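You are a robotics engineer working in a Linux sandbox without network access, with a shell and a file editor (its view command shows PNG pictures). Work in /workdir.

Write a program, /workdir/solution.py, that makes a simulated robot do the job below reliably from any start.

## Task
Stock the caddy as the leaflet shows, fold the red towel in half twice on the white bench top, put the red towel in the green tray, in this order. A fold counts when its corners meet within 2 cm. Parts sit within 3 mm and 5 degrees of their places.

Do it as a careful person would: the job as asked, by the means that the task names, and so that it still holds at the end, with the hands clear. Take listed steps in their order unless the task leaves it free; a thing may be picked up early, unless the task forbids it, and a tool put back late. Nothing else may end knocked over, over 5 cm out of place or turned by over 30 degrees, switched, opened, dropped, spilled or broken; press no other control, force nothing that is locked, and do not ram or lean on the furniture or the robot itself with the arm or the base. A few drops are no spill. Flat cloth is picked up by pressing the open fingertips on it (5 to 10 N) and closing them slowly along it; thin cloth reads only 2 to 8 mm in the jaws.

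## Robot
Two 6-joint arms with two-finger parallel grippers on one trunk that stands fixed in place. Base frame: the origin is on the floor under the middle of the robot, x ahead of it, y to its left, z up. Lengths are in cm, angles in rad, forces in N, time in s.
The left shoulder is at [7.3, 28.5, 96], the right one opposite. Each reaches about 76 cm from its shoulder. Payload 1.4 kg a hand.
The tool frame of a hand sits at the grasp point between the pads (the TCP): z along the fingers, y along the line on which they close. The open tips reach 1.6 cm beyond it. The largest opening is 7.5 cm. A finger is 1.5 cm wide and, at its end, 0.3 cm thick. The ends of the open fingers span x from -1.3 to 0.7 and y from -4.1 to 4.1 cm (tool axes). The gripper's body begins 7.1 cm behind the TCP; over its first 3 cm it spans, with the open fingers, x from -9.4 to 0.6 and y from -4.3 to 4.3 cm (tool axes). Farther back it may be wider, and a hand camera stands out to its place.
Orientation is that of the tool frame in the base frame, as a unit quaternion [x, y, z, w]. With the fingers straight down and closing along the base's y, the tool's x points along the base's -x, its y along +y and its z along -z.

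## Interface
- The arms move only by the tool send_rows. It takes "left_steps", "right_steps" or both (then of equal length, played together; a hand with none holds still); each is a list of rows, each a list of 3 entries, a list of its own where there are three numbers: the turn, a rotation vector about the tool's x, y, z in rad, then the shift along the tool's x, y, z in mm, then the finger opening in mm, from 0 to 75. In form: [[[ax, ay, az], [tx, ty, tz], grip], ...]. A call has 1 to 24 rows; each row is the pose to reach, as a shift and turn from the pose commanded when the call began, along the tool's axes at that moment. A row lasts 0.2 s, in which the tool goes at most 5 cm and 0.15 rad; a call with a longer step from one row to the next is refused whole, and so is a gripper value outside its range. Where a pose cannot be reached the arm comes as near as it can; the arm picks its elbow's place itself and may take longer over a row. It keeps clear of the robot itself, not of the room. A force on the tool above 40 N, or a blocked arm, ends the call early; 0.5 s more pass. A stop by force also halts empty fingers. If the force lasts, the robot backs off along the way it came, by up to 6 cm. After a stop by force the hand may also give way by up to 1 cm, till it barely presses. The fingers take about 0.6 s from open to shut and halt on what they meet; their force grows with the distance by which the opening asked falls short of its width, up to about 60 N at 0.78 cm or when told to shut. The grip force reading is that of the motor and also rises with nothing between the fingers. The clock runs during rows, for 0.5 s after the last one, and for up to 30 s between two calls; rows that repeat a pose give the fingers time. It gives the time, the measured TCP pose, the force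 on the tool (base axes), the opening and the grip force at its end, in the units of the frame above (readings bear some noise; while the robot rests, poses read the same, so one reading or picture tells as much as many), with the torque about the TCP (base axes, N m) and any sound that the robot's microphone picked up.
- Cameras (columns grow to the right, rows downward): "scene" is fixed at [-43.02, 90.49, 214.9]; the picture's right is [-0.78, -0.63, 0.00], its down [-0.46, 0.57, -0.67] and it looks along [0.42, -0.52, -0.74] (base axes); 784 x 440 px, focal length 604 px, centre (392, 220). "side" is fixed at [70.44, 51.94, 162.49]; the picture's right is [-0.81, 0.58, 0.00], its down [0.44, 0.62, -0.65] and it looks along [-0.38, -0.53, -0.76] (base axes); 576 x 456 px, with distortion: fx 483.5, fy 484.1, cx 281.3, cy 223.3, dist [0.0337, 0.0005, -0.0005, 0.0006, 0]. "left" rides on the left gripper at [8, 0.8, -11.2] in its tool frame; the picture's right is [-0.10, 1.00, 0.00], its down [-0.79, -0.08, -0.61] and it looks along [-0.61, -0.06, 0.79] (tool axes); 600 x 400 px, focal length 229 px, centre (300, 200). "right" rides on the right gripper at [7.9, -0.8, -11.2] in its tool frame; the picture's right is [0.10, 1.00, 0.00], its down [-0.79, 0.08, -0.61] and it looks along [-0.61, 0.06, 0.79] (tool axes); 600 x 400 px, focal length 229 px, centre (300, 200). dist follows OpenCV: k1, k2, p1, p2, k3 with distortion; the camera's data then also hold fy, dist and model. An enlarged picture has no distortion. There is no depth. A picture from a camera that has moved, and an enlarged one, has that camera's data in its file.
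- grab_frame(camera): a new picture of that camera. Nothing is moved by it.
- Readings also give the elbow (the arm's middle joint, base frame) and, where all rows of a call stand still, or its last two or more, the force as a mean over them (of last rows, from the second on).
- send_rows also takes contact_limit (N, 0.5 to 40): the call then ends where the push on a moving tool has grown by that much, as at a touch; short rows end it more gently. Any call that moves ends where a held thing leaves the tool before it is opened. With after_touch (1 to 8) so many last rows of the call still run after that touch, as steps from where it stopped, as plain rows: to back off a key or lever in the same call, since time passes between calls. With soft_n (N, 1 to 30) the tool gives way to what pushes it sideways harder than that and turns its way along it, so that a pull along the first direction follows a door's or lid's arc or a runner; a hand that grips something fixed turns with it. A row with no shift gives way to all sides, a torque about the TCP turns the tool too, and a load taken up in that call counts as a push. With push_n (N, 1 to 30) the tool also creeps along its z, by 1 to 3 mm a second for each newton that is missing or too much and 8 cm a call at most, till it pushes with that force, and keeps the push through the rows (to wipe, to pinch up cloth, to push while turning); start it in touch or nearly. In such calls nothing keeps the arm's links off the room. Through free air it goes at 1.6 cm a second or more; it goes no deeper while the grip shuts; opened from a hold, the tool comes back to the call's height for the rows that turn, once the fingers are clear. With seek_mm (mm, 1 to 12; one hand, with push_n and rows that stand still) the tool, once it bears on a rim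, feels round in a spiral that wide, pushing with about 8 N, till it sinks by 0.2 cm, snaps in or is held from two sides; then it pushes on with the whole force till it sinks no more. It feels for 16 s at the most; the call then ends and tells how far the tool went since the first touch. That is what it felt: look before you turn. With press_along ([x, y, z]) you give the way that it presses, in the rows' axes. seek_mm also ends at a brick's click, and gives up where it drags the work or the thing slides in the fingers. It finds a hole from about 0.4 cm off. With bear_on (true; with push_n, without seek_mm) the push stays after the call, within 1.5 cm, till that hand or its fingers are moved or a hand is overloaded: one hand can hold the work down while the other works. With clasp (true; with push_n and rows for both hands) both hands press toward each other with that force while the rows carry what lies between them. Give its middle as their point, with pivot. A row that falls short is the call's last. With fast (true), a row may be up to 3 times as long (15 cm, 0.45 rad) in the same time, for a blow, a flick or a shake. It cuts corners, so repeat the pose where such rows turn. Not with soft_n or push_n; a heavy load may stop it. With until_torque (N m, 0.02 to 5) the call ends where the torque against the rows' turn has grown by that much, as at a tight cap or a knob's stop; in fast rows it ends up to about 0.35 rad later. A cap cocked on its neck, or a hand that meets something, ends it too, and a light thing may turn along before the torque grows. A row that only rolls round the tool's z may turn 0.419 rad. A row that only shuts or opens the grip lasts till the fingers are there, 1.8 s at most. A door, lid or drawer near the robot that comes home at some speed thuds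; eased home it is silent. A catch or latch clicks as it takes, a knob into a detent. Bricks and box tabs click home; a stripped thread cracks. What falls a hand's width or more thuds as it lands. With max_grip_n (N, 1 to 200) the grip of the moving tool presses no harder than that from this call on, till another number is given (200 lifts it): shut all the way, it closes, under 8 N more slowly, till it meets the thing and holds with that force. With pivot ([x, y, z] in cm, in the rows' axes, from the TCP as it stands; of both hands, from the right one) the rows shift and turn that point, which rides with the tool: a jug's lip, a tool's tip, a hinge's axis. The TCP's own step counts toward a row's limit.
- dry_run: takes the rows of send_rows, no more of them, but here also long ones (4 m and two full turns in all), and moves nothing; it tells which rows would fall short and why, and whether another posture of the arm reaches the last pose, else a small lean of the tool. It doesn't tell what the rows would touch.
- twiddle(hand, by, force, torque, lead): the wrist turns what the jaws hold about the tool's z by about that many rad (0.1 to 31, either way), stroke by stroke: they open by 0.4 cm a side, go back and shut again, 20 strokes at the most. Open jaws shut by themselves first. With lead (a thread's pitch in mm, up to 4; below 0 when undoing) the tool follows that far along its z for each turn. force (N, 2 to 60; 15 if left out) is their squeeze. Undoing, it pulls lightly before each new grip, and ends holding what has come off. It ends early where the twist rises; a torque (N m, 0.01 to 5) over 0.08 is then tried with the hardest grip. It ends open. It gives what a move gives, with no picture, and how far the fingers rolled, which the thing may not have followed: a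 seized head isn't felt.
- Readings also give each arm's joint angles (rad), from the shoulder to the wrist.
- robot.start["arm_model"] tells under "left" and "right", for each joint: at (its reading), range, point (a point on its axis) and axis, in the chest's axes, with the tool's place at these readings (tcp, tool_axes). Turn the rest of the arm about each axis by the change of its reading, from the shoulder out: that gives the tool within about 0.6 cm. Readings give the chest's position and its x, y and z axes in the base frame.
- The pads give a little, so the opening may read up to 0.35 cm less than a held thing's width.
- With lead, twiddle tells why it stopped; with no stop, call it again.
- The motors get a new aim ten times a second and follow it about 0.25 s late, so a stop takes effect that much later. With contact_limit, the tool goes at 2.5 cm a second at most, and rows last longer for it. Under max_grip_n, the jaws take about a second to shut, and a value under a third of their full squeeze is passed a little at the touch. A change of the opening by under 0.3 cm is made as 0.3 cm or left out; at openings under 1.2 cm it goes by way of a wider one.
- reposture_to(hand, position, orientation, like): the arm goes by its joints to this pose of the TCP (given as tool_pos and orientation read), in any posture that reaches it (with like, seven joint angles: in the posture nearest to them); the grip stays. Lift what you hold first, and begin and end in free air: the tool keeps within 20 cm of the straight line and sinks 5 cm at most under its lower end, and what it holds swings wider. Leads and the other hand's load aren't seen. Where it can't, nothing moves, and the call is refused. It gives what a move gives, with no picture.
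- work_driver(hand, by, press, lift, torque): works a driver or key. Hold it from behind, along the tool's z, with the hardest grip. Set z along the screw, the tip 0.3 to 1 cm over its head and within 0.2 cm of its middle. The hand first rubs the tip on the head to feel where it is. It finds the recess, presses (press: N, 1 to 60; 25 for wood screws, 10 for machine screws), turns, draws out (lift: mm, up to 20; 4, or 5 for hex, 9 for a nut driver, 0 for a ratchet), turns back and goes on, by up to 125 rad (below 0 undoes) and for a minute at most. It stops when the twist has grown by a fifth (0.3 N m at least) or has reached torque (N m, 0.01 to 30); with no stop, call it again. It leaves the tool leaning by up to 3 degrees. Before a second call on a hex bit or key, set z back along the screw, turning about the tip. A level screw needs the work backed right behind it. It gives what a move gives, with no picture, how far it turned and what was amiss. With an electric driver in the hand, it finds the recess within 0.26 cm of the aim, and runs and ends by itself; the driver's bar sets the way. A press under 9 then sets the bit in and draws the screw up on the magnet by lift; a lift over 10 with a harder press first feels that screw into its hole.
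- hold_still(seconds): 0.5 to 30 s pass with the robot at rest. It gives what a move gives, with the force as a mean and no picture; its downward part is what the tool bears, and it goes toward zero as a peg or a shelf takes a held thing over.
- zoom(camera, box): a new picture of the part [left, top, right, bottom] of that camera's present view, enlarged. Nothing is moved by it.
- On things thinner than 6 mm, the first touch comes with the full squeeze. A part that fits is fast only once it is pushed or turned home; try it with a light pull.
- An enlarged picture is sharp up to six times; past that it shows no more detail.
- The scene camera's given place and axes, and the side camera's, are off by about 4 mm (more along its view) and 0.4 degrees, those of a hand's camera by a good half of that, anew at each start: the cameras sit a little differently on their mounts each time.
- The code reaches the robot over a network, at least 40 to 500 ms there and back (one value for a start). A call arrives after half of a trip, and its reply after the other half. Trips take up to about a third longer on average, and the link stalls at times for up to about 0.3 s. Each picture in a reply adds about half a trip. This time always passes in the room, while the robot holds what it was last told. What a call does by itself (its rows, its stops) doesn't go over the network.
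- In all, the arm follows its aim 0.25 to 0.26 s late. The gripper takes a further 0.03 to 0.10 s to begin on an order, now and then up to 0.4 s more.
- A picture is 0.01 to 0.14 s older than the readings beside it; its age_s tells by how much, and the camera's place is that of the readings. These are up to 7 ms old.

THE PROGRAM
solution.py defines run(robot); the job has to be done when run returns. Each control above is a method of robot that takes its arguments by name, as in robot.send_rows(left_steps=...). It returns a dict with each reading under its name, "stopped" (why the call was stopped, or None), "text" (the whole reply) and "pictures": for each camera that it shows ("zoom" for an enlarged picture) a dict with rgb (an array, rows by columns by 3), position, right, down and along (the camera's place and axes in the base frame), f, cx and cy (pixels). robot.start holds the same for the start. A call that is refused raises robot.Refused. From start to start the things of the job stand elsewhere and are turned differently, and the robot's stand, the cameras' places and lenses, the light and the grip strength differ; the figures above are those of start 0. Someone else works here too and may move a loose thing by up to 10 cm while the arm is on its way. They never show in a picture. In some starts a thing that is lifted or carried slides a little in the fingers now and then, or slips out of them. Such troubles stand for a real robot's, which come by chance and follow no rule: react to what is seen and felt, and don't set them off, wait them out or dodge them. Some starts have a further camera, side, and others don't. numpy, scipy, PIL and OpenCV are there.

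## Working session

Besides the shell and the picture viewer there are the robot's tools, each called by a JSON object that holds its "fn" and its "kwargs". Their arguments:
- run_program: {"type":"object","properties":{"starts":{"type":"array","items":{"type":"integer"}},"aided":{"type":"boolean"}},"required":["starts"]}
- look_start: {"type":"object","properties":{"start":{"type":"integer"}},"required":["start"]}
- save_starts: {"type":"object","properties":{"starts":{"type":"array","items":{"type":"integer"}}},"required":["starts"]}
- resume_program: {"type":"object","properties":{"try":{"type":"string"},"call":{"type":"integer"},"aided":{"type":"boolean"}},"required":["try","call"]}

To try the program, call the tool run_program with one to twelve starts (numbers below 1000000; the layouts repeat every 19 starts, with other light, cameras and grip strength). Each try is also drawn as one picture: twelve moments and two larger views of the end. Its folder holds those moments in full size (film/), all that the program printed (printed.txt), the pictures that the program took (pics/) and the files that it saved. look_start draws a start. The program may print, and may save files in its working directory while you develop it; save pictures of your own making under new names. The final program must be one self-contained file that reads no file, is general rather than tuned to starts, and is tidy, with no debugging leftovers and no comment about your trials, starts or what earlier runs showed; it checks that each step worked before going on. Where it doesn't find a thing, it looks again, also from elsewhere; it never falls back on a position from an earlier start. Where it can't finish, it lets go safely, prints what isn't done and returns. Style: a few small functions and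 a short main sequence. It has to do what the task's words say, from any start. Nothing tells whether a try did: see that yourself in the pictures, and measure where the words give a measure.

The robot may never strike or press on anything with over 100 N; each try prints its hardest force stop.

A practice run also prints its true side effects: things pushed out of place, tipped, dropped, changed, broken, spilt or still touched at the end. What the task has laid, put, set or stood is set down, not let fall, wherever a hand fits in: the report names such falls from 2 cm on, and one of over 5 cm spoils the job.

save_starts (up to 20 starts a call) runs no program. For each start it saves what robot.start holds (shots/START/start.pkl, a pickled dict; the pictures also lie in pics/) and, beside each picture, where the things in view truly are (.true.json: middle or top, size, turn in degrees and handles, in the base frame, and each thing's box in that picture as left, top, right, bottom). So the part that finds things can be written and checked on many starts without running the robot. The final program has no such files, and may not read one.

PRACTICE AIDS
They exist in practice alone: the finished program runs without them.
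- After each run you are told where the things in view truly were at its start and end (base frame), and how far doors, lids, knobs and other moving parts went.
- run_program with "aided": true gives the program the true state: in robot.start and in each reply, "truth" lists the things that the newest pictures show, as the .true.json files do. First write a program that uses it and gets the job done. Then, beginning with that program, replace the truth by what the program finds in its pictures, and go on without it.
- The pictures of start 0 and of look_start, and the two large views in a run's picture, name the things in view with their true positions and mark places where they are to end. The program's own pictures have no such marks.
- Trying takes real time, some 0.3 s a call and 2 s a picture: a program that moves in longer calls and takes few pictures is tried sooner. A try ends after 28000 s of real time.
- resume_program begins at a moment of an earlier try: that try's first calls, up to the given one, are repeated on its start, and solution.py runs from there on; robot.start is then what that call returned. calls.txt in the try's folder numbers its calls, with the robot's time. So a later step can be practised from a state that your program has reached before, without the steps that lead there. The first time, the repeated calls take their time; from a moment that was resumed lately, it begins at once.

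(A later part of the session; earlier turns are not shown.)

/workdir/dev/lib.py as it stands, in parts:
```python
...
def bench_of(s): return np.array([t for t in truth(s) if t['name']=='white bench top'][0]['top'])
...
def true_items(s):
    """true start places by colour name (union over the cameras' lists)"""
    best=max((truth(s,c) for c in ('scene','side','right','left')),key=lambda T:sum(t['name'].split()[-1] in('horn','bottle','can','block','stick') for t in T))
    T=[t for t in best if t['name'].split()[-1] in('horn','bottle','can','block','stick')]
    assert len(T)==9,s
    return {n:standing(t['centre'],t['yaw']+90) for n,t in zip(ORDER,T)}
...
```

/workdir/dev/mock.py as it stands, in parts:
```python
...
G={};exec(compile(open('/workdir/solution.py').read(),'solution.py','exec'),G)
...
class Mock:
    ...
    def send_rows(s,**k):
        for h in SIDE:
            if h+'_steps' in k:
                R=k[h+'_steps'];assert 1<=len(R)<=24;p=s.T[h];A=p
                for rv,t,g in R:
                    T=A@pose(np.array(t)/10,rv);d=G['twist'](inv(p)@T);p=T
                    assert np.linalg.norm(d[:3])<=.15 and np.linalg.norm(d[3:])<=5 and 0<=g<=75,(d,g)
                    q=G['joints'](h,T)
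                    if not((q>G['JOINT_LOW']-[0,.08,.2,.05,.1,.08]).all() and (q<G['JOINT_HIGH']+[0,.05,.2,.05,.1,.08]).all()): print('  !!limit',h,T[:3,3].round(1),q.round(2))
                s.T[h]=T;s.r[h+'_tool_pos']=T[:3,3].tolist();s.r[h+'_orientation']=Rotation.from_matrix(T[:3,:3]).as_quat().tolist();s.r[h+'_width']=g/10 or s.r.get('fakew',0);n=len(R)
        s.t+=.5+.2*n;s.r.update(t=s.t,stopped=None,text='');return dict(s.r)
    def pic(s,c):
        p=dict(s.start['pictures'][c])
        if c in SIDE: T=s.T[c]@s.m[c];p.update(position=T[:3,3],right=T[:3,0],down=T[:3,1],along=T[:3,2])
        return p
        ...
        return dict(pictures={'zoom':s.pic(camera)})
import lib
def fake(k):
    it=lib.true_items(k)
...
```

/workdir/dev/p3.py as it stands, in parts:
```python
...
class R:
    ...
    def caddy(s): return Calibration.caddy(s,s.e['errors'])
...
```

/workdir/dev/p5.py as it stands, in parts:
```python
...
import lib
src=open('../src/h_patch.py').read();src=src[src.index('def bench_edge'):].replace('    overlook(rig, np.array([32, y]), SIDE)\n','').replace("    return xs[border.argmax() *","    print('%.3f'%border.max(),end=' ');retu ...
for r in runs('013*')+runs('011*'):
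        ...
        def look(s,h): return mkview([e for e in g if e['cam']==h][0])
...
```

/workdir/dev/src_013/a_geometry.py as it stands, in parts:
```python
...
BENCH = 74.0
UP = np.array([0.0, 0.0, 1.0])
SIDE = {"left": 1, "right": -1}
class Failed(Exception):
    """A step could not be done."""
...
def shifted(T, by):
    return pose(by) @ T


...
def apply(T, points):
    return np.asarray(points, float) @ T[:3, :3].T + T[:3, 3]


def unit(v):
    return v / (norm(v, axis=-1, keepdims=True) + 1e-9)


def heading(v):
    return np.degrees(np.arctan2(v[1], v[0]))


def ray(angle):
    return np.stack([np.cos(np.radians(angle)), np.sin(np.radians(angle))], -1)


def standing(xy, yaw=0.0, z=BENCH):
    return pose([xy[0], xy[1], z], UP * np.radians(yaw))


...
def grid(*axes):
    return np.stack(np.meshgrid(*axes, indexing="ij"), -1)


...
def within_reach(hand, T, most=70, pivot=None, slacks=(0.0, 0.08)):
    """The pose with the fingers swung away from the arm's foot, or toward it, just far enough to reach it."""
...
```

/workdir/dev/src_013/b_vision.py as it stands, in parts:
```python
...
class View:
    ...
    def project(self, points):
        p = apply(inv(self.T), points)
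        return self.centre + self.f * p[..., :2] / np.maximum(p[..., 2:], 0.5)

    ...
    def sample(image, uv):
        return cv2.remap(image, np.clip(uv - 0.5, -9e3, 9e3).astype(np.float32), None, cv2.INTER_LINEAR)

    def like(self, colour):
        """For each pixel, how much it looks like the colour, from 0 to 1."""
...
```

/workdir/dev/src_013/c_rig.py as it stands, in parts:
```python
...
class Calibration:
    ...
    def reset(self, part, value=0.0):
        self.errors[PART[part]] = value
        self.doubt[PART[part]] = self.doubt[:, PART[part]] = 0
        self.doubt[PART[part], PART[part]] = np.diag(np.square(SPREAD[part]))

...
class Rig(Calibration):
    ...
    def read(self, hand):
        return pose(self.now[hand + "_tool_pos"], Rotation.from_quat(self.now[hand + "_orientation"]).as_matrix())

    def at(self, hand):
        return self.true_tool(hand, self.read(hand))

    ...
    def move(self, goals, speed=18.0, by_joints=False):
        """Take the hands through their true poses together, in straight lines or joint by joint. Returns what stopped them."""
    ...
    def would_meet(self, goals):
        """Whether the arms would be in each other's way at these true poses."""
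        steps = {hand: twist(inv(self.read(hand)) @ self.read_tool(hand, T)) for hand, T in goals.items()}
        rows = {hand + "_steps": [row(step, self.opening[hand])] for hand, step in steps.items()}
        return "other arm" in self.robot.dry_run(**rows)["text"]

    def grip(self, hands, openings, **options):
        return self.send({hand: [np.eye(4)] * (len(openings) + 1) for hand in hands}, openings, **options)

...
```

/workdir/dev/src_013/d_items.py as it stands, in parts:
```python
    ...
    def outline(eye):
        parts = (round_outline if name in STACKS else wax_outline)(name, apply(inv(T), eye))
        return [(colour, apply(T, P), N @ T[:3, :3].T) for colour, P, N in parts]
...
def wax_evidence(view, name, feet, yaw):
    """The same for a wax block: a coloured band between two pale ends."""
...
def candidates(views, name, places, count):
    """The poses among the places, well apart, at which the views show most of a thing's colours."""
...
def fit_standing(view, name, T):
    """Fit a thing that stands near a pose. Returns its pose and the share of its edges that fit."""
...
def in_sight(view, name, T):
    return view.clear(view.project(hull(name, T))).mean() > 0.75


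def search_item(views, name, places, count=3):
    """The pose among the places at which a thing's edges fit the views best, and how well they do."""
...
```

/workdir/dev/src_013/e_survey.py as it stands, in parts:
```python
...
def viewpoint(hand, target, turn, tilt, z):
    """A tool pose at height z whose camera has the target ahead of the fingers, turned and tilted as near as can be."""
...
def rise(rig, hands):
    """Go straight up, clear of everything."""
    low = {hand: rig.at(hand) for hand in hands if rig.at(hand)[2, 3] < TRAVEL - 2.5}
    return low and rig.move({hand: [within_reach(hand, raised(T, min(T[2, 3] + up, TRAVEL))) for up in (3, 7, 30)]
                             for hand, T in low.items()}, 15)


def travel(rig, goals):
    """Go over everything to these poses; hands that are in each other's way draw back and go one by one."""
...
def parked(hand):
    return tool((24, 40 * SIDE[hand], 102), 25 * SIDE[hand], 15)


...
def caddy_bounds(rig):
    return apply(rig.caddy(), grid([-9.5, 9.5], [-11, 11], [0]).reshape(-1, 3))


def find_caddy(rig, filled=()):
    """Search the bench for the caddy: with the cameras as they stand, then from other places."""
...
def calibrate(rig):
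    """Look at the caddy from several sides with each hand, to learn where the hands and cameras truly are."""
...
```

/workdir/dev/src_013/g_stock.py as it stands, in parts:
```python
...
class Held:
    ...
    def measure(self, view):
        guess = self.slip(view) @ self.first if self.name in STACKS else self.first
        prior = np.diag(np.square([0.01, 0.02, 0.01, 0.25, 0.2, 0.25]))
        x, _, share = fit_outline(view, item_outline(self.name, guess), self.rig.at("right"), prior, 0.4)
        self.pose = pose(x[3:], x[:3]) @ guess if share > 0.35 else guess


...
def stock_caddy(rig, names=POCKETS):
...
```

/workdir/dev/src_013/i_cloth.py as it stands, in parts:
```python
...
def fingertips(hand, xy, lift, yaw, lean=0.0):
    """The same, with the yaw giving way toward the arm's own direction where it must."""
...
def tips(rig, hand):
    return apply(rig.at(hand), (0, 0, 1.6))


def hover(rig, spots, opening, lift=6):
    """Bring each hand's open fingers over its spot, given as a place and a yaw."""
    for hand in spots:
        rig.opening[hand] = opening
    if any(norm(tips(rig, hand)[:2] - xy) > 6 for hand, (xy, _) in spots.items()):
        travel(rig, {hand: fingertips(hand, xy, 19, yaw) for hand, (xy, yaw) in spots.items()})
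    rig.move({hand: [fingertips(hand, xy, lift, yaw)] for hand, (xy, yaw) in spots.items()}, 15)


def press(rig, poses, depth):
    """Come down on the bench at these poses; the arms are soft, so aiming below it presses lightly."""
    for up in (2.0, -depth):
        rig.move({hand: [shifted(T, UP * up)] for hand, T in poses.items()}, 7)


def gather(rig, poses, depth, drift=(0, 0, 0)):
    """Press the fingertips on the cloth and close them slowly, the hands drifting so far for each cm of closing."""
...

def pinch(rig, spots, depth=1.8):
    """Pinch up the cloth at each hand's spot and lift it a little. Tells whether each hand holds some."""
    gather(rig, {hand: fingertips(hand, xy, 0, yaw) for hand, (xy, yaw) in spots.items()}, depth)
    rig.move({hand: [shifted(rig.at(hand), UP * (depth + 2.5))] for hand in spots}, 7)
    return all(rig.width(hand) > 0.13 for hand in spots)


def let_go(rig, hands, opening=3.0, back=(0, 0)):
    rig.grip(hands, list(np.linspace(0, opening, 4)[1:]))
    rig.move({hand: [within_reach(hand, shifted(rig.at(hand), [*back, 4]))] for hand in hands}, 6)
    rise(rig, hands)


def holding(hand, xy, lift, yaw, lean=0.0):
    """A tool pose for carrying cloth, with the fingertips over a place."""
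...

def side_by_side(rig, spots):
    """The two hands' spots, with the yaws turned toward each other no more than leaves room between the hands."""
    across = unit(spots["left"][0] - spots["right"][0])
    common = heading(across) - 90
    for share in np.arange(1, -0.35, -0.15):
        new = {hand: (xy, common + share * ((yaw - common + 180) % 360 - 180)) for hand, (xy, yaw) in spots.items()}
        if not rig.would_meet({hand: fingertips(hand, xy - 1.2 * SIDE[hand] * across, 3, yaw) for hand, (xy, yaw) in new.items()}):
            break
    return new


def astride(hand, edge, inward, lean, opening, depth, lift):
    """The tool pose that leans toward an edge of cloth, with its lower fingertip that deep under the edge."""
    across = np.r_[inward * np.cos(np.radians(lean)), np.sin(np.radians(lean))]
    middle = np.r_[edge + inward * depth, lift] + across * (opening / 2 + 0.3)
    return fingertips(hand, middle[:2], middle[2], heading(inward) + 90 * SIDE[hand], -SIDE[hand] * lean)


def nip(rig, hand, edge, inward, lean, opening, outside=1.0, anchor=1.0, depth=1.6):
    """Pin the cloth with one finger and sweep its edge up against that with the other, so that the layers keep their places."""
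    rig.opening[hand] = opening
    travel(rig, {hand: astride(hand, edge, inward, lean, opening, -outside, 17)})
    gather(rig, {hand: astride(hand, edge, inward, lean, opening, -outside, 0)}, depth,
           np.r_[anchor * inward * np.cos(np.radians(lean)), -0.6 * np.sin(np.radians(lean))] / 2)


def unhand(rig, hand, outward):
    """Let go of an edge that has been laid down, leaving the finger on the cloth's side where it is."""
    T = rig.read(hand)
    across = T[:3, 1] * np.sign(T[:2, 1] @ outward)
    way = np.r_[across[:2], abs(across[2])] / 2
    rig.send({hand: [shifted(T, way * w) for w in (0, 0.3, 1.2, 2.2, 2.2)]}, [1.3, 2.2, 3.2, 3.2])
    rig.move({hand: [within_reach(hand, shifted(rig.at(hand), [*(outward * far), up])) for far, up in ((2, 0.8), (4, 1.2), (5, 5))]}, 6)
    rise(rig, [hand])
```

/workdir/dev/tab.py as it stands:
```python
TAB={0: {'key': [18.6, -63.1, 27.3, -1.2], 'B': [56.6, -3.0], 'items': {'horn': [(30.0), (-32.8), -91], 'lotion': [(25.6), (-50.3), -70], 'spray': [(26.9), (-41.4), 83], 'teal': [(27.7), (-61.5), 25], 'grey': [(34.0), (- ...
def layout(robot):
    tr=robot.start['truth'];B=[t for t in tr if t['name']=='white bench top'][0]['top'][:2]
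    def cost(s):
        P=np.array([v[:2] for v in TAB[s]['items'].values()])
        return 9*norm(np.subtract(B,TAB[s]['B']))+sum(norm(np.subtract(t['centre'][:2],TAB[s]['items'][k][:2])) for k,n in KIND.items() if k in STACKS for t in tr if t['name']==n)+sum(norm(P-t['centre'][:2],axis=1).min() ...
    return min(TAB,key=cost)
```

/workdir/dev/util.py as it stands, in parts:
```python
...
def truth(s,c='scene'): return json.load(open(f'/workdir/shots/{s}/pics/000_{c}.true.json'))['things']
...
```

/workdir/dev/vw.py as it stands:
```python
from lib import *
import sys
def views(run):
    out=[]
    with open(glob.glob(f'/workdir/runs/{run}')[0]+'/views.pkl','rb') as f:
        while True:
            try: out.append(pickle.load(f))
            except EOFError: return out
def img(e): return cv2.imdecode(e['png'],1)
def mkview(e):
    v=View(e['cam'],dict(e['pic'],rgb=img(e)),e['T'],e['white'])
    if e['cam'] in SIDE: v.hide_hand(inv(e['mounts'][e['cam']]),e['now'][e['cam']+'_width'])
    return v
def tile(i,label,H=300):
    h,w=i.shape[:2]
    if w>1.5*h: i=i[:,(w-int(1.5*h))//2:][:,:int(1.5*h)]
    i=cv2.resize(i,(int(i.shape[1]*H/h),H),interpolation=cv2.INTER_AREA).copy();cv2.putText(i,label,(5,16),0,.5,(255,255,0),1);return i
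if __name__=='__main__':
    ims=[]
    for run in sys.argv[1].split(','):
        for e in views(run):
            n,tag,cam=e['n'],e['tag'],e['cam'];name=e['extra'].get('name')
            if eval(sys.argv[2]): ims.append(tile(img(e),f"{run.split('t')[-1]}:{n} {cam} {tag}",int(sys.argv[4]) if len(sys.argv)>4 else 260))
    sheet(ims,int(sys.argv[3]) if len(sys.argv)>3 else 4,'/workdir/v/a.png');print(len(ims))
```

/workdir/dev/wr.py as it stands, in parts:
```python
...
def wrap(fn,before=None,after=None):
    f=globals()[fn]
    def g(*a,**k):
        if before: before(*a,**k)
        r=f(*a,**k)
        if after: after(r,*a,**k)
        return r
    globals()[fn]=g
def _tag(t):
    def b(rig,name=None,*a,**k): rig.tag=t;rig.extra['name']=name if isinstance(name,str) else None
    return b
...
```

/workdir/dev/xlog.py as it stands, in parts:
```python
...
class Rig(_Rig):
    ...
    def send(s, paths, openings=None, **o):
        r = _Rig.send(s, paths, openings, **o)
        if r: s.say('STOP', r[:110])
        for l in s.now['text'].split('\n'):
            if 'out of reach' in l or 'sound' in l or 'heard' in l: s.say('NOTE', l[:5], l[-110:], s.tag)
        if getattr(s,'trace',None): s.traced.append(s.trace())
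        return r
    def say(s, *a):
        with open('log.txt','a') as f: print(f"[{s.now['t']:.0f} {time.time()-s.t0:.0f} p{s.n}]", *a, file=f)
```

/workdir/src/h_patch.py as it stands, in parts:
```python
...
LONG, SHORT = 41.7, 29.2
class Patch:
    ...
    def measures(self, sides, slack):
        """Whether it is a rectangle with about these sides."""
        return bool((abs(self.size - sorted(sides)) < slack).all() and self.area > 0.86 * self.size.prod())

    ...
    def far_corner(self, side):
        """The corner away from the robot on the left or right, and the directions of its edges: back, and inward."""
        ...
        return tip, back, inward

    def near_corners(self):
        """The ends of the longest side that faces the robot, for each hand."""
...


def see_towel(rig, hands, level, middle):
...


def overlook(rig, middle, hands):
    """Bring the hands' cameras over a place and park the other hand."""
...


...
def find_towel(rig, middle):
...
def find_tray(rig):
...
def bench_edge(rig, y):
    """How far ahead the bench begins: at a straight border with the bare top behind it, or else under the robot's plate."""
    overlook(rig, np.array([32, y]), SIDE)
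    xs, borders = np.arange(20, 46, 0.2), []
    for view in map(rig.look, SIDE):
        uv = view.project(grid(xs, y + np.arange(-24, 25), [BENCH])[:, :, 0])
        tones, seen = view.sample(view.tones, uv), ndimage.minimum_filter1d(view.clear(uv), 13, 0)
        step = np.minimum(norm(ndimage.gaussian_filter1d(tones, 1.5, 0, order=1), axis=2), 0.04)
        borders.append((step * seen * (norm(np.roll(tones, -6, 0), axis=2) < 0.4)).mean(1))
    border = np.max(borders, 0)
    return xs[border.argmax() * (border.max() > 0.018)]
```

```bash
cd /workdir && python3 - <<'EOF'
p='src/h_patch.py';s=open(p).read()
s=s.replace('''        borders.append((step * seen * (norm(np.roll(tones, -6, 0), axis=2) < 0.4)).mean(1))''','''        borders.append(((step * seen)[:-6] * (norm(tones[6:], axis=2) < 0.4)).mean(1))''').replace('border.max() > 0.018','border.max() > 0.012')
open(p,'w').write(s)
p='src/i_cloth.py';s=open(p).read()
a=s.index('def hover');b=s.index('def press')
s=s[:a]+'''def at_spots(spots, lift):
    """The tool poses over each hand's spot, which is a place, a yaw and a lean."""
    return {hand: fingertips(hand, xy, lift, yaw, lean) for hand, (xy, yaw, lean) in spots.items()}


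def carry(rig, stages, speed):
    """Take the hands through their poses stage by stage."""
    stopped = rig.move({hand: [stage[hand] for stage in stages] for hand in stages[0]}, speed)
    if stopped:
        raise Failed(stopped)


def hover(rig, spots, opening):
    """Bring each hand's open fingers over its spot."""
    rig.opening.update(dict.fromkeys(spots, opening))
    travel(rig, at_spots(spots, 19))
    carry(rig, [at_spots(spots, 6)], 15)


'''+s[b:]
a=s.index('def pinch');b=s.index('def let_go')
s=s[:a]+'''def pinch(rig, spots, depth=1.8):
    """Pinch up the cloth at each hand's spot and lift it a little."""
    gather(rig, at_spots(spots, 0), depth)
    rig.move({hand: [shifted(rig.at(hand), UP * (depth + 2.5))] for hand in spots}, 7)
    if min(map(rig.width, spots)) < 0.13:
        raise Failed("the fingers hold no cloth")


'''+s[b:]
a=s.index('def side_by_side');b=s.index('def astride')
s=s[:a]+'''def side_by_side(rig, spots):
    """The two hands' spots, turned and leaned apart just enough to leave room between the hands."""
    across = unit(spots["left"][0] - spots["right"][0])
    common = heading(across) - 90
    for share, lean in ((1, 0), (0.7, 0), (1, 8), (0.7, 8), (0.4, 8), (0.7, 16), (0.4, 16), (0.1, 16), (0.4, 24), (0, 24)):
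        new = {hand: (xy, common + share * ((yaw - common + 180) % 360 - 180), -SIDE[hand] * lean)
               for hand, (xy, yaw, _) in spots.items()}
        if not rig.would_meet({hand: shifted(T, [*(-1.2 * SIDE[hand] * across), 0]) for hand, T in at_spots(new, 3).items()}):
            return new
    raise Failed("the hands have no room side by side")


'''+s[b:]
a=s.index('def nip');b=s.index('def unhand')
s=s[:a]+'''def nip(rig, hand, edge, inward, lean, opening):
    """Pin the cloth with one finger and sweep its edge up against that with the other, so that the layers keep their places."""
    gather(rig, {hand: astride(hand, edge, inward, lean, opening, -1, 0)}, 1.6,
           np.r_[inward * np.cos(np.radians(lean)), -0.6 * np.sin(np.radians(lean))] / 2)


'''+s[b:]
open(p,'w').write(s)
EOF
cat > src/j_towel.py <<'EOF'


# ---------------------------------------------------------------- folding the towel

GRIP_IN = 5.0


class Site:
    """The free part of the bench: how near the robot a thing may lie, and where the caddy and the tray leave room."""

    def __init__(self, rig):
        self.right = caddy_bounds(rig)[:, 1].max()
        self.tray = find_tray(rig)
        self.left = min(self.tray.outline[:, 1].min(), self.right + 52)
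        self.y = (self.left + self.right) / 2
        self.near = max(bench_edge(rig, self.y) + 3.5, 24)


def abreast(x, y, lift, width, yaw, lean=0.0):
    """Both hands' poses for carrying cloth between them."""
    return {hand: holding(hand, (x, y + side * width / 2), lift, -side * yaw, side * lean) for hand, side in SIDE.items()}


def span(rig):
    return norm(tips(rig, "left") - tips(rig, "right"))


def take_corners(rig, cloth):
    """Pinch the two corners that lie toward the robot. Returns the hands' spots."""
    corners = cloth.near_corners()
    inward = {hand: unit(cloth.middle - corner) for hand, corner in corners.items()}
    spots = side_by_side(rig, {hand: (corners[hand] + inward[hand], np.clip(heading(inward[hand]), -50, 50), 0) for hand in SIDE})
    hover(rig, spots, 3.8)
    for hand, (_, yaw, lean) in spots.items():
        off = see_towel(rig, [hand], 0.4, corners[hand]).outline - corners[hand]
        tip = off[(off @ inward[hand] + 0.4 * norm(off, axis=1)).argmin()]
        if norm(tip) > 3:
            raise Failed("the towel's corner is not where it was")
        spots[hand] = corners[hand] + tip + 1.1 * inward[hand], yaw, lean
    pinch(rig, spots)
    return spots


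def spread(rig, site, cloth):
    """Lift the towel by two corners, draw it taut and drag it down flat toward the robot."""
    spots = take_corners(rig, cloth)
    x, across = max(site.near + 9, 35), unit(spots["left"][0] - spots["right"][0])
    width = max(27, span(rig) - 2)
    outward = {hand: SIDE[hand] * across * (width - span(rig)) / 6 for hand in SIDE}
    parted = {hand: (xy + outward[hand], yaw, lean) for hand, (xy, yaw, lean) in spots.items()}
    middle = np.array([max(x - 2, (spots["left"][0] + spots["right"][0])[0] / 2), site.y])
    wide = {hand: (middle + SIDE[hand] * across * width / 2, yaw, 0) for hand, (_, yaw, _) in spots.items()}
    carry(rig, [at_spots(parted, 8), at_spots(wide, 17), abreast(x, site.y, 31, max(33, width), 45)], 11)
    while span(rig) < 36:
        width = span(rig)
        carry(rig, [abreast(x, site.y, 31, width + 1.4, 45)], 5)
        if span(rig) < width + 0.7:
            break
    width, far = span(rig) - 0.8, min(site.near + 36, 67)
    end = min(site.near, far - 35)
    way = [(far + 2, 30.5), (far - 4, 26), (end + 20, 20), (end + 10, 9.5), (end + 3.5, 3.5), (end, 2.5), (site.near, 1)]
    carry(rig, [abreast(x, site.y, lift, width, 45) for x, lift in way], 11)
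    let_go(rig, SIDE, 3, (-1.5, 0))
    return np.array([site.near + SHORT / 2, site.y])


def lies_flat(cloth):
    """Whether the towel lies open with its long sides across, and smooth enough beyond its middle to be folded."""
    corners = [cloth.far_corner(side) for side in SIDE.values()]
    square = all(abs(back @ inward) < 0.22 and norm(cloth.along(tip, back, 17) - tip - 17 * back) < 0.9
                 for tip, back, inward in corners)
    return square and abs(norm(corners[0][0] - corners[1][0]) - LONG) < 1.6 and cloth.area > 0.88 * LONG * SHORT


def crease_spot(cloth, hand):
    """The spot just inside the middle of the open towel's short side."""
    tip, back, _ = cloth.far_corner(SIDE[hand])
    middle = cloth.along(tip, back, SHORT / 2 - 0.1)
    inward = SIDE[hand] * np.array([-back[1], back[0]])
    return middle + 1.8 * inward, heading(inward), 0


def fold_open(rig, site, cloth):
    """The first fold: lift the towel by its middle line, so that the halves hang even, and lay it down with the crease near."""
    spots = {hand: crease_spot(cloth, hand) for hand in SIDE}
    hover(rig, spots, 4.5)
    closer = {hand: crease_spot(see_towel(rig, [hand], 0.4, spots[hand][0]), hand) for hand in SIDE}
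    if max(norm(closer[hand][0] - spots[hand][0]) for hand in SIDE) > 2:
        raise Failed("the towel is not where it was")
    pinch(rig, closer)
    x, end = (closer["left"][0] + closer["right"][0])[0] / 2, max(site.near + 2, 30.5)
    y, width = site.left - LONG / 2 - 1.7, LONG - 3.6
    carry(rig, [abreast(x, y, lift, width, 90) for lift in (8, 17)], 8)
    way = [(20, 16, 0), (17, 12, 0), (10, 8, 9), (5.5, 4.7, 21), (2.5, 3.2, 30), (0, 1.6, 30)]
    carry(rig, [abreast(end + ahead, y, lift, width, 90, lean) for ahead, lift, lean in way], 9)
    let_go(rig, SIDE, 4.5, (-4, 0))
    return np.array([end + SHORT / 4, y])


def take_end(rig, hand, cloth, level, lean, opening, least):
    """Nip all layers of the folded towel at its end on the hand's side, near the loose corners."""
    for closer in (False, True):
        tip, back, inward = cloth.far_corner(SIDE[hand])
        edge = cloth.along(tip, back, GRIP_IN)
        if not closer:
            rig.opening[hand] = opening
            travel(rig, {other: astride(hand, edge, inward, lean, opening, -1, 15) if other == hand else parked(other) for other in SIDE})
            cloth = see_towel(rig, [hand], level, edge)
    nip(rig, hand, edge, inward, lean, opening)
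    if rig.width(hand) < least:
        unhand(rig, hand, -inward)
        raise Failed("the fingers do not hold all layers")
    return tips(rig, hand)[:2]


def fold_strip(rig, site, cloth):
    """The second fold: draw the strip within the right hand's reach and lay its right end on its left."""
    def over(xy, lift, lean):
        return {"right": holding("right", xy, lift, 0, lean)}

    def target():
        tip, back, inward = see_towel(rig, ["right"], 1.0, tips(rig, "right")).far_corner(1)
        return tip + GRIP_IN * back, inward

    x, y = take_end(rig, "right", cloth, 0.8, 6, 5.8, 0.58)
    carry(rig, [over((x, y + 1), 5, 6), over((x, y + 3), 14, 4), over((x, y - 1), 21, 1), over((x, site.right + 2.5), 24, 0)], 8)
    end, inward = target()
    way = [(21, 17, 0), (15, 14.5, -9), (10, 10, -18), (6.5, 6, -27), (4.5, 3.4, -30)]
    carry(rig, [over(end + short * inward, lift, lean) for short, lift, lean in way], 8)
    lay_end(rig, end, inward, target)
    return end + inward * LONG / 4 - (2, 0)


def lay_end(rig, end, inward, target):
    carry(rig, [{"right": holding("right", end + 3.8 * inward, 2.5, 0, -30)}], 4)
    unhand(rig, "right", -inward)


def fold_towel(rig, site):
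    """Do whatever step the towel's shape calls for until it lies folded twice. Returns it as seen then."""
    middle = np.array([site.near + SHORT / 2, site.y])
    for _ in range(10):
        cloth = find_towel(rig, middle)
        if cloth.measures((LONG / 2, SHORT / 2), 3):
            return cloth
        step = fold_strip if cloth.measures((LONG, SHORT / 2), 2.5) else fold_open if lies_flat(cloth) else spread
        try:
            middle = step(rig, site, cloth)
        except Failed:
            middle = cloth.middle
            set_down(rig)
    raise Failed("the towel is not folded")


def set_down(rig):
    """Lower whatever cloth the hands hold to the bench, let go of it and rise."""
    hands = [hand for hand in SIDE if rig.opening[hand] == 0]
    if hands:
        rig.move({hand: [within_reach(hand, shifted(rig.at(hand), UP * (BENCH + 5 - tips(rig, hand)[2]).clip(None, 0)))]
                  for hand in hands}, 10)
        let_go(rig, hands)
    rise(rig, SIDE)


def lay_in_tray(rig, site, cloth):
    """Carry the folded towel by its loose end and lay it along the tray, fold first."""
    def over(xy, lift, yaw, lean):
        return {"left": holding("left", xy, lift, yaw, lean)}

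    tray = find_tray(rig)
    x, y = take_end(rig, "left", cloth, 1.5, 12, 7.0, 0.95)
    carry(rig, [over((x, y - 1), 5, 0, -10), over((x, y - 6), 12, 0, -5), over((x, y - 11), 25, 0, 0)], 8)
    along, aside = ray(tray.yaw), ray(tray.yaw + 90)
    end = tray.middle - 6.3 * along + (SHORT / 4 - GRIP_IN + 0.8) * aside
    way = [(19.5, 24.5, 0), (19, 18.5, 0), (14, 12.6, -8), (7.1, 6.7, -20), (2.5, 3.8, -28), (0, 2.2, -28)]
    stages = [over(end + ahead * along, lift, tray.yaw + 90, lean) for ahead, lift, lean in way]
    carry(rig, [over((tips(rig, "left")[:2] + end + 16 * along) / 2, 26, 45, 0), stages[0]], 12)
    carry(rig, stages[1:], 8)
    rig.grip(["left"], [1.3, 2.2, 3.2])
    rig.move({"left": [within_reach("left", shifted(rig.at("left"), [*(-1.5 * along), 4]))]}, 6)
    overlook(rig, tray.middle, ["left"])
    packet = see_towel(rig, ["left"], 1.8, tray.middle)
    return packet.measures((LONG / 2, SHORT / 2), 3) and norm(packet.middle - tray.middle) < 4
EOF
cat > dev/e9.py <<'EOF'
def tcorn(rig):
    t=[t for t in rig.now.get('truth') or [] if t['name']=='red towel']
    if t: rig.tw=t[0]
    return apply(rig.off,rig.tw['own_corners']) if hasattr(rig,'tw') else np.zeros((4,3))
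def spread_of(C): return max(norm((a-b)[:2]) for a in C for b in C)
def rel(C): return ' '.join('(%.1f %.1f %.1f)'%(*(c-C.mean(0))[:2],c[2]-74) for c in C)
def report(rig,tag):
    C=tcorn(rig);rig.say(tag,'w',rig.width('left'),rig.width('right'),' | '.join(' '.join('%.1f'%v for v in c) for c in C),getattr(rig,'tw',{}).get('lies_open'),getattr(rig,'tw',{}).get('top_z'),'tips',*[tips(rig,h).round(1) for h in SIDE if rig.opening[h]<7.4]);return C
def stage(fn):
    f=globals()[fn]
    def g(rig,*a,**k):
        rig.tag=fn;rig.say('>',fn)
        try: r=f(rig,*a,**k)
        except Failed as e: rig.say('FAIL',fn,e);raise
        C=report(rig,'<'+fn);rig.tag='after '+fn
        if fn=='fold_open': rig.say('F1',(C[1]-C[0]).round(1),(C[2]-C[3]).round(1))
        if fn=='fold_strip': rig.say('F2 %.1f'%spread_of(C),rig.var['rel'],rel(C),'dT',(C[2:].mean(0)-C[:2].mean(0))[:2]);zooms(rig,C,'zoom2')
        if fn=='lay_in_tray': rig.say('END %.1f'%spread_of(C),r,rel(C),'K',C.mean(0)[:2]-rig.trayc);zooms(rig,C,'zoom3')
        return r
    globals()[fn]=g
def zooms(rig,C,tag):
    m=np.r_[C.mean(0)[:2],75];rig.tag=tag
    for turn,tilt,z in ((0,8,92),(-25,35,88)):
        try: travel(rig,{'right':parked('right'),'left':viewpoint('left',m,turn,tilt,z)});rig.look('left',grid(m[0]+np.array([-6,6]),m[1]+np.array([-6,6]),[75]).reshape(-1,3))
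        except Failed: pass
for fn in ('spread','fold_open','fold_strip','lay_in_tray'): stage(fn)
def _ft(r,rig,middle):
    C=tcorn(rig);rig.say('SEE area %.0f'%r.area,r.size,'yaw %.1f'%r.yaw,r.middle,r.whole,'flat',lies_flat(r),'far',*[r.far_corner(s)[0]-C[k,:2] for s,k in((1,1),(-1,2))])
wrap('find_towel',None,_ft)
wrap('find_tray',None,lambda r,rig:rig.say('TRAY',r.middle-rig.trayc,r.size,round(r.yaw,1),r.whole))
wrap('bench_edge',_tag('edge'),lambda r,rig,y:rig.say('EDGE',round(r,1),round(rig.B[0]-37.5,1)))
wrap('side_by_side',None,lambda r,rig,sp:rig.say('SBS',*[np.r_[v[0],v[1:]].round(1) for v in r.values()]))
def _pb(rig,spots,*a):
    C=report(rig,'  prepinch')
    if rig.tag=='spread': rig.say('  aim',spots['left'][0]-C[0,:2],spots['right'][0]-C[3,:2])
    else: rig.say('  aim',*[round(float((spots[h][0]-C[k,:2])@unit(np.array([1,-1])*(C[1]-C[2])[[1,0]])),2) for h,k in(('left',1),('right',2))])
wrap('pinch',_pb,lambda r,rig,*a:report(rig,'  pinched'))
wrap('nip',lambda rig,hand,edge,inward,*a:rig.say('  nip',edge,inward,'rel',edge-tcorn(rig)[:,:2][2]),lambda r,rig,*a:report(rig,'  nipped'))
def _cb(r,rig,stages,speed):
    if speed!=5 and speed!=15: report(rig,'  carried')
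    if rig.tag=='fold_open' and speed==8: [rig.look(h) for h in SIDE]
wrap('carry',None,_cb)
def side_zoom(rig):
    if 'side' in rig.lenses: p=tips(rig,'right');rig.look('side',grid(p[0]+np.array([-10,8]),p[1]+np.array([-18,8]),[74,80]).reshape(-1,3))
    rig.look('right')
def lay_end(rig,end,inward,target):
    k=rig.var['rel'];C=tcorn(rig);e2,i2=target();rig.say('  target',end-C[1,:2],inward,e2-C[1,:2],i2);end=np.array([end[0],e2[1]])
    def to(d,z,l,v=4): carry(rig,[{'right':holding('right',end+d*inward,z,0,l)}],v)
    if k=='pin':
        to(5.0,3,8,6);to(5.0,.2,8);side_zoom(rig);T=rig.read('right');W=[1.5,2.5,3.5,4.5,5.5,6.5,7.5,7.5]
        rig.send({'right':[T]+[shifted(T,[*(-inward*(w-.8)/2),.07*(w-.8)]) for w in W]},W);report(rig,'  opened');side_zoom(rig)
        rig.move({'right':[within_reach('right',shifted(rig.at('right'),UP*6))]},5);rise(rig,['right']);return
    if k=='back': to(2.3,2.8,-30)
    to(3.8,2.5,-30);side_zoom(rig);unhand(rig,'right',-inward)
def run(robot):
    rig=Rig(robot);s=layout(robot);rig.var=dict(rel=['plain','pin','back'][ST.index(s)%3 if s in ST else 0])
    try:
        rig.tag='find';find_caddy(rig);rig.tag='cal';calibrate(rig)
        rig.off=rig.caddy()@inv(standing(np.add(TAB[s]['B'],[-8.5,-37.5]),0,77));rig.say('layout',s,rig.var,rig.off[:2,3])
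        rig.B=apply(rig.off,[*TAB[s]['B'],74])[:2];rig.trayc=rig.B+[-17,36]
        try: stock_caddy(rig);rig.say('STOCKED')
        except Failed as e: rig.say('FAILED',e)
        rig.extra=dict(off=rig.off);rig.tag='site';site=Site(rig);rig.tag='start';rig.say('DONE',lay_in_tray(rig,site,fold_towel(rig,site)))
    except Exception: rig.say(traceback.format_exc())
ST=[18,2,0,15,9,12,14,7,3,4,6,8]
EOF
dev/build.sh dev/xlog.py dev/tab.py dev/wr.py dev/e9.py
```

```text
1695 solution.py
```

```bash
cd /workdir/dev && python3 - <<'EOF'
s=open('mock.py').read()
a=s.index('import lib\ndef fake')
s=s[:a]+'''import lib,cv2
def poly(P):
    P=np.array(P,float);o=np.concatenate([np.linspace(a,b,300) for a,b in zip(P,np.roll(P,-1,0))]).astype(np.float32)
    p=G['Patch'].__new__(G['Patch']);p.outline=o;p.area=cv2.contourArea(o);p.whole=True
    m,size,yaw=cv2.minAreaRect(o);p.middle,p.size=np.array(m),np.array(sorted(size));p.yaw=(yaw+90*(size[1]>size[0])+90)%180-90;return p
def box(x0,x1,y0,y1): return poly([(x0,y0),(x1,y0),(x1,y1),(x0,y1)])
def fake(k):
    it=lib.true_items(k);B=lib.bench_of(k);y=B[1]
    G['survey']=lambda rig,names:{n:it[n] for n in names}
    G['stands_near']=lambda view,name,T,span:T
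    G['sight']=lambda rig,held,filled:held.measure(rig.look('right')) or True
    G['is_seated']=lambda rig,name:G['rise'](rig,['right']) or True
    G['holds']=lambda rig:rig.opening['right']==0
    C=np.array([t for t in truth(k)+truth(k,'side') if t['name']=='red towel'][0]['own_corners'])[:,:2]
    xe=max(24,B[0]-34)-1;xB=max(B[0]-33,29.5)
    def see(rig,hands,level,middle):
        t=rig.tag;rig.robot.r['fakew']=1.2
        if t in('start','spread'): return poly([C[0],C[3],C[2],C[1]+(0,4)])
        if t in('after spread','fold_open'): return box(xe,xe+29.2,y-21.8,y+19.9)
        if t=='after fold_open' or t=='fold_strip' and rig.opening['right']: return box(xB,xB+14.6,y-18.3,y+23.4)
        return box(xB,xB+14.6,y-21,y)
    G['see_towel']=see
    def tray(rig): G['overlook'](rig,np.array([45,40]),['left']);G['overlook'](rig,B[:2]+[-17,36],['left']);return box(B[0]-31.5,B[0]-2.5,y+25,y+47)
    G['find_tray']=tray
    G['bench_edge']=lambda rig,y:G['overlook'](rig,np.array([32,y]),SIDE) or B[0]-37.5
    tk=G.setdefault('tk',G['take']);G['take']=lambda rig,name,things:(rig.robot.r.update(fakew=G['thickness'](name)),tk(rig,name,things))[1]
    G['stock_caddy']=G['stock_caddy'] if len(sys.argv)>2 else lambda rig:None
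    G['calibrate']=lambda rig:None
    G['find_caddy']=lambda rig,*a:rig.reset('caddy',[*(B[:2]+[-8.5,-37.5]),0])
os.makedirs('/tmp/mock',exist_ok=True);os.chdir('/tmp/mock')
for k in eval(sys.argv[1]):
    print('=====',k);fake(k);G['run'](Mock(k));os.system('rm -f views.pkl; grep -A22 "Traceback" log.txt;grep "FAIL\\\\|DONE\\\\|BLOCK" log.txt|cut -c1-200|head -5; rm -f log.txt')
'''
s=s.replace("print('  !!limit',h,T[:3,3].round(1),q.round(2))","s.lim(h,T,q)").replace("    def pic(s,c):","    def lim(s,h,T,q):\n        import traceback;w=[f.name for f in traceback.extract_stack()][3:7]\n        if w!=getattr(s,'w',0): print('  !!limit',h,T[:3,3].round(1),q.round(2),*w)\n        s.w=w\n    def pic(s,c):")
open('mock.py','w').write(s)
EOF
python3 mock.py "[18,2,0,15,9,1,3]" 2>&1 | tail -60
```

```text
[141 1 p8] DONE False
[142 1 p10] DONE False
[140 1 p8] DONE False
[138 1 p8] DONE False
[140 1 p10] DONE False
[141 1 p8] DONE False
[139 1 p8] DONE False
===== 18
  !!limit right [38.9  4.8 78.3] [0.88 1.38 0.39 1.49 1.18 0.97] g fold_strip lay_end unhand
===== 2
  !!limit right [47.9  8.  75.9] [0.67 1.44 0.36 1.07 1.64 0.67] g fold_strip lay_end send
  !!limit right [47.9 10.  77.1] [0.69 1.48 0.24 1.13 1.64 0.69] g fold_strip lay_end _m
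===== 0
===== 15
===== 9
===== 1
  !!limit right [38.8  9.6 78.2] [0.93 1.42 0.28 1.42 1.19 1.03] g fold_strip lay_end unhand
===== 3
  !!limit right [39.  -0.1 78.4] [0.81 1.36 0.48 1.56 1.16 0.91] g fold_strip lay_end unhand
```

```bash
cd /workdir/dev && grep "survey\|FAILED" ../runs/013_start46/log.txt | cut -c1-260 | head -4; python3 vw.py 013_start46 "tag=='survey' and n<22" 4 270
```

```text
[67 117 p20] survey {'spray': [37.6, -36.4], 'lotion': [35.6, -45.6], 'horn': [29.1, -47.3], 'teal': [35.1, -61.2], 'yellow': [30.9, -14.2], 'blue': [29.1, -27.3], 'green': [28.4, -53.4], 'pink': [37.1, -23.5]}
[325 530 p50] survey {'horn': [28.3, -46.8], 'teal': [35.4, -61.6], 'yellow': [31.0, -14.0], 'blue': [29.2, -27.3], 'green': [28.5, -53.4], 'pink': [37.1, -23.3]}
[470 802 p67] survey {'horn': [28.6, -47.3], 'teal': [35.4, -61.5], 'yellow': [31.1, -14.4], 'blue': [29.2, -27.2], 'green': [28.5, -53.4], 'pink': [37.1, -23.3]}
[559 955 p82] survey {'teal': [35.4, -61.6], 'yellow': [31.0, -14.0], 'blue': [29.3, -27.3], 'green': [28.5, -53.4], 'pink': [37.1, -23.4]}
9
```

View /workdir/v/a.png

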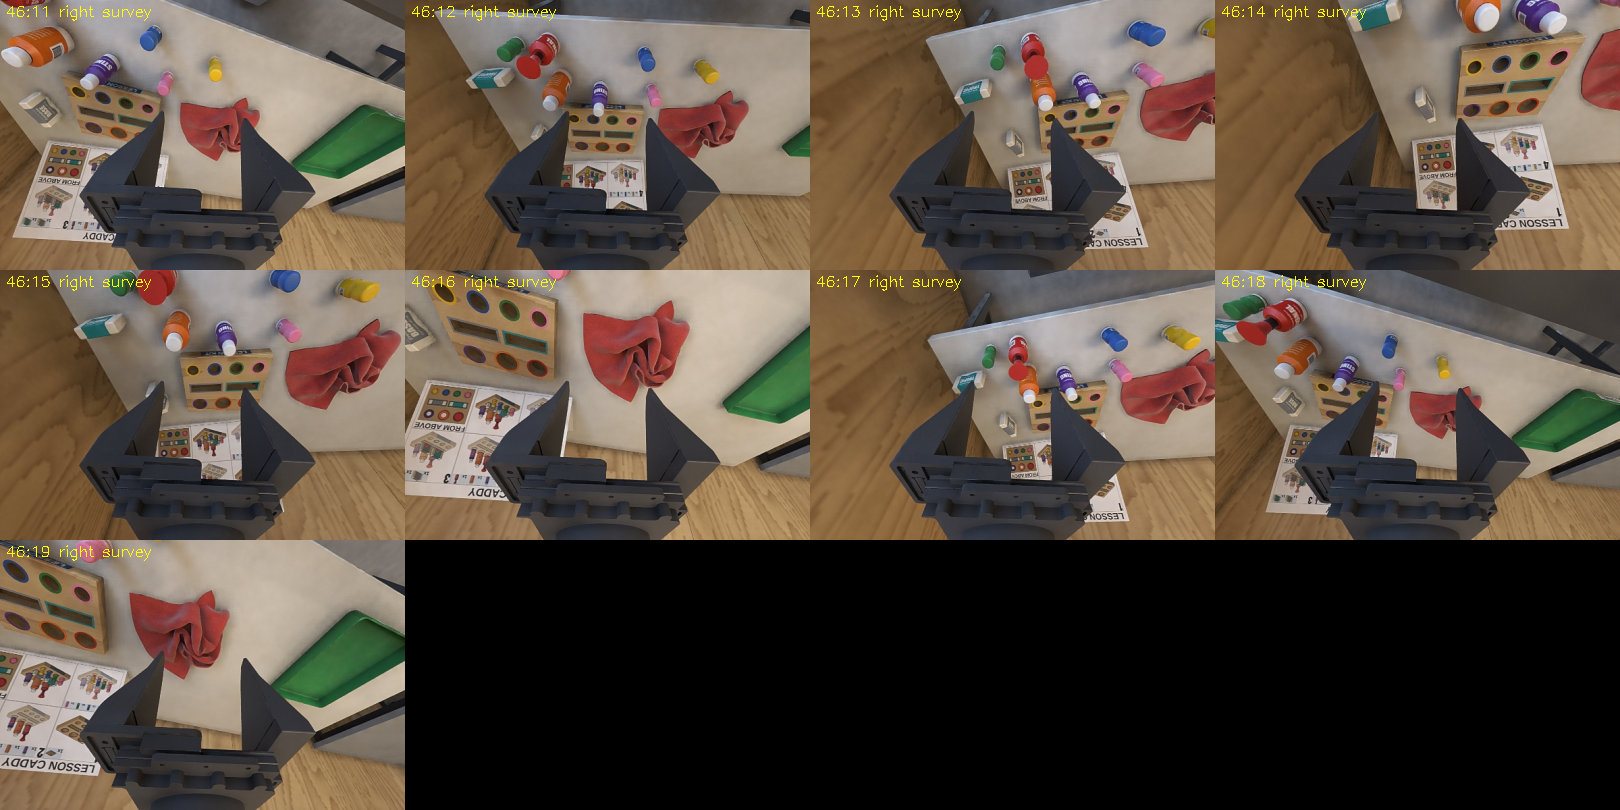

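```bash
cd /workdir/dev && cat > q10.py <<'EOF'
from vw import *
E=[e for e in views('013_start46') if e['tag']=='survey' and e['n']<22];V=[mkview(e) for e in E]
T=standing((55.4,-54.6),-70+90)
places=grid(np.arange(16,74,.5),np.arange(-72,12,.5)).reshape(-1,2)
for v in V:
    uv=v.project(apply(T,[[0,0,5.5],[0,3.3,5.5],[-1.1,0,3.5],[1.1,0,3.5]])[None])
    F,sh=fit_standing(v,'grey',T)
    print(v.sample(v.tones,uv)[0].ravel(),'like',v.sample(v.like('grey'),uv)[0],'ev',np.ravel(wax_evidence(v,'grey',T[None,:3,3],20)),in_sight(v,'grey',T),F[:2,3],round(heading(F[:,0])),round(sh,2))
for k in (3,6,9): print([(c[:2,3],round(heading(c[:,0]))) for c in candidates(V[:k],'grey',places,3)],search_item(V[:k],'grey',places)[1])
EOF
python3 q10.py
```

```text
[-0.01  0.08 -0.13 -0.01  0.01 -0.06 -0.02  0.05  0.08 -0.02  0.03  0.06] like [0.12 0.   0.   0.  ] ev [0.03 1.  ] True [ 55.24 -54.65] 21 0.24
[-0.13  0.32 -0.69 -0.11  0.26 -0.7  -0.15  0.33 -0.7  -0.13  0.31 -0.68] like [0.98 1.   1.   0.99] ev [0. 0.] False [ 55.4 -54.6] 20 0.0
[-0.02  0.08 -0.16  0.02 -0.04  0.    0.   -0.02  0.07 -0.01  0.02 -0.03] like [0.15 0.   0.   0.  ] ev [0.03 1.  ] True [ 55.09 -54.59] 19 0.17
[-0.01  0.08 -0.13 -0.    0.01  0.07  0.   -0.01  0.49 -0.02  0.08 -0.09] like [0.17 0.   0.   0.16] ev [0.04 1.  ] True [ 54.9  -54.26] 14 0.22
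[ 0.03 -0.02 -0.7   0.   -0.03 -0.04 -0.04  0.13 -0.69  0.04 -0.03 -0.7 ] like [0.   0.   0.71 0.  ] ev [0. 0.] False [ 55.24 -55.03] 20 0.5
[ 0.    0.    0.   -0.01  0.01 -0.07  0.    0.    0.   -0.02  0.03  0.11] like [0. 0. 0. 0.] ev [0. 0.] False [ 55.37 -54.72] 22 0.33
[-0.01  0.08 -0.1   0.03 -0.07  0.04  0.01 -0.03 -0.05  0.    0.    0.03] like [0.17 0.   0.   0.  ] ev [0.05 1.  ] True [ 54.6  -53.84] 14 0.33
[-0.01  0.08 -0.17 -0.01  0.02 -0.24 -0.02  0.04  0.02 -0.01  0.02  0.01] like [0.09 0.   0.   0.  ] ev [0.05 1.  ] True [ 55.3  -54.47] 16 0.24
[0. 0. 0. 0. 0. 0. 0. 0. 0. 0. 0. 0.] like [0. 0. 0. 0.] ev [0. 0.] False [ 55.4 -54.6] 20 0.0
[(array([22. ,  6.5]), 20), (array([20.5,  9.5]), 90), (array([ 28.5, -28.5]), 110)] 0.24770793318748474
[(array([22. ,  6.5]), 20), (array([ 71. , -35.5]), 110), (array([20.5,  9.5]), 90)] 0.299918994307518
[(array([20.,  6.]), 90), (array([20.5,  8. ]), 90), (array([ 28., -28.]), 60)] 0.28465667366981506
```

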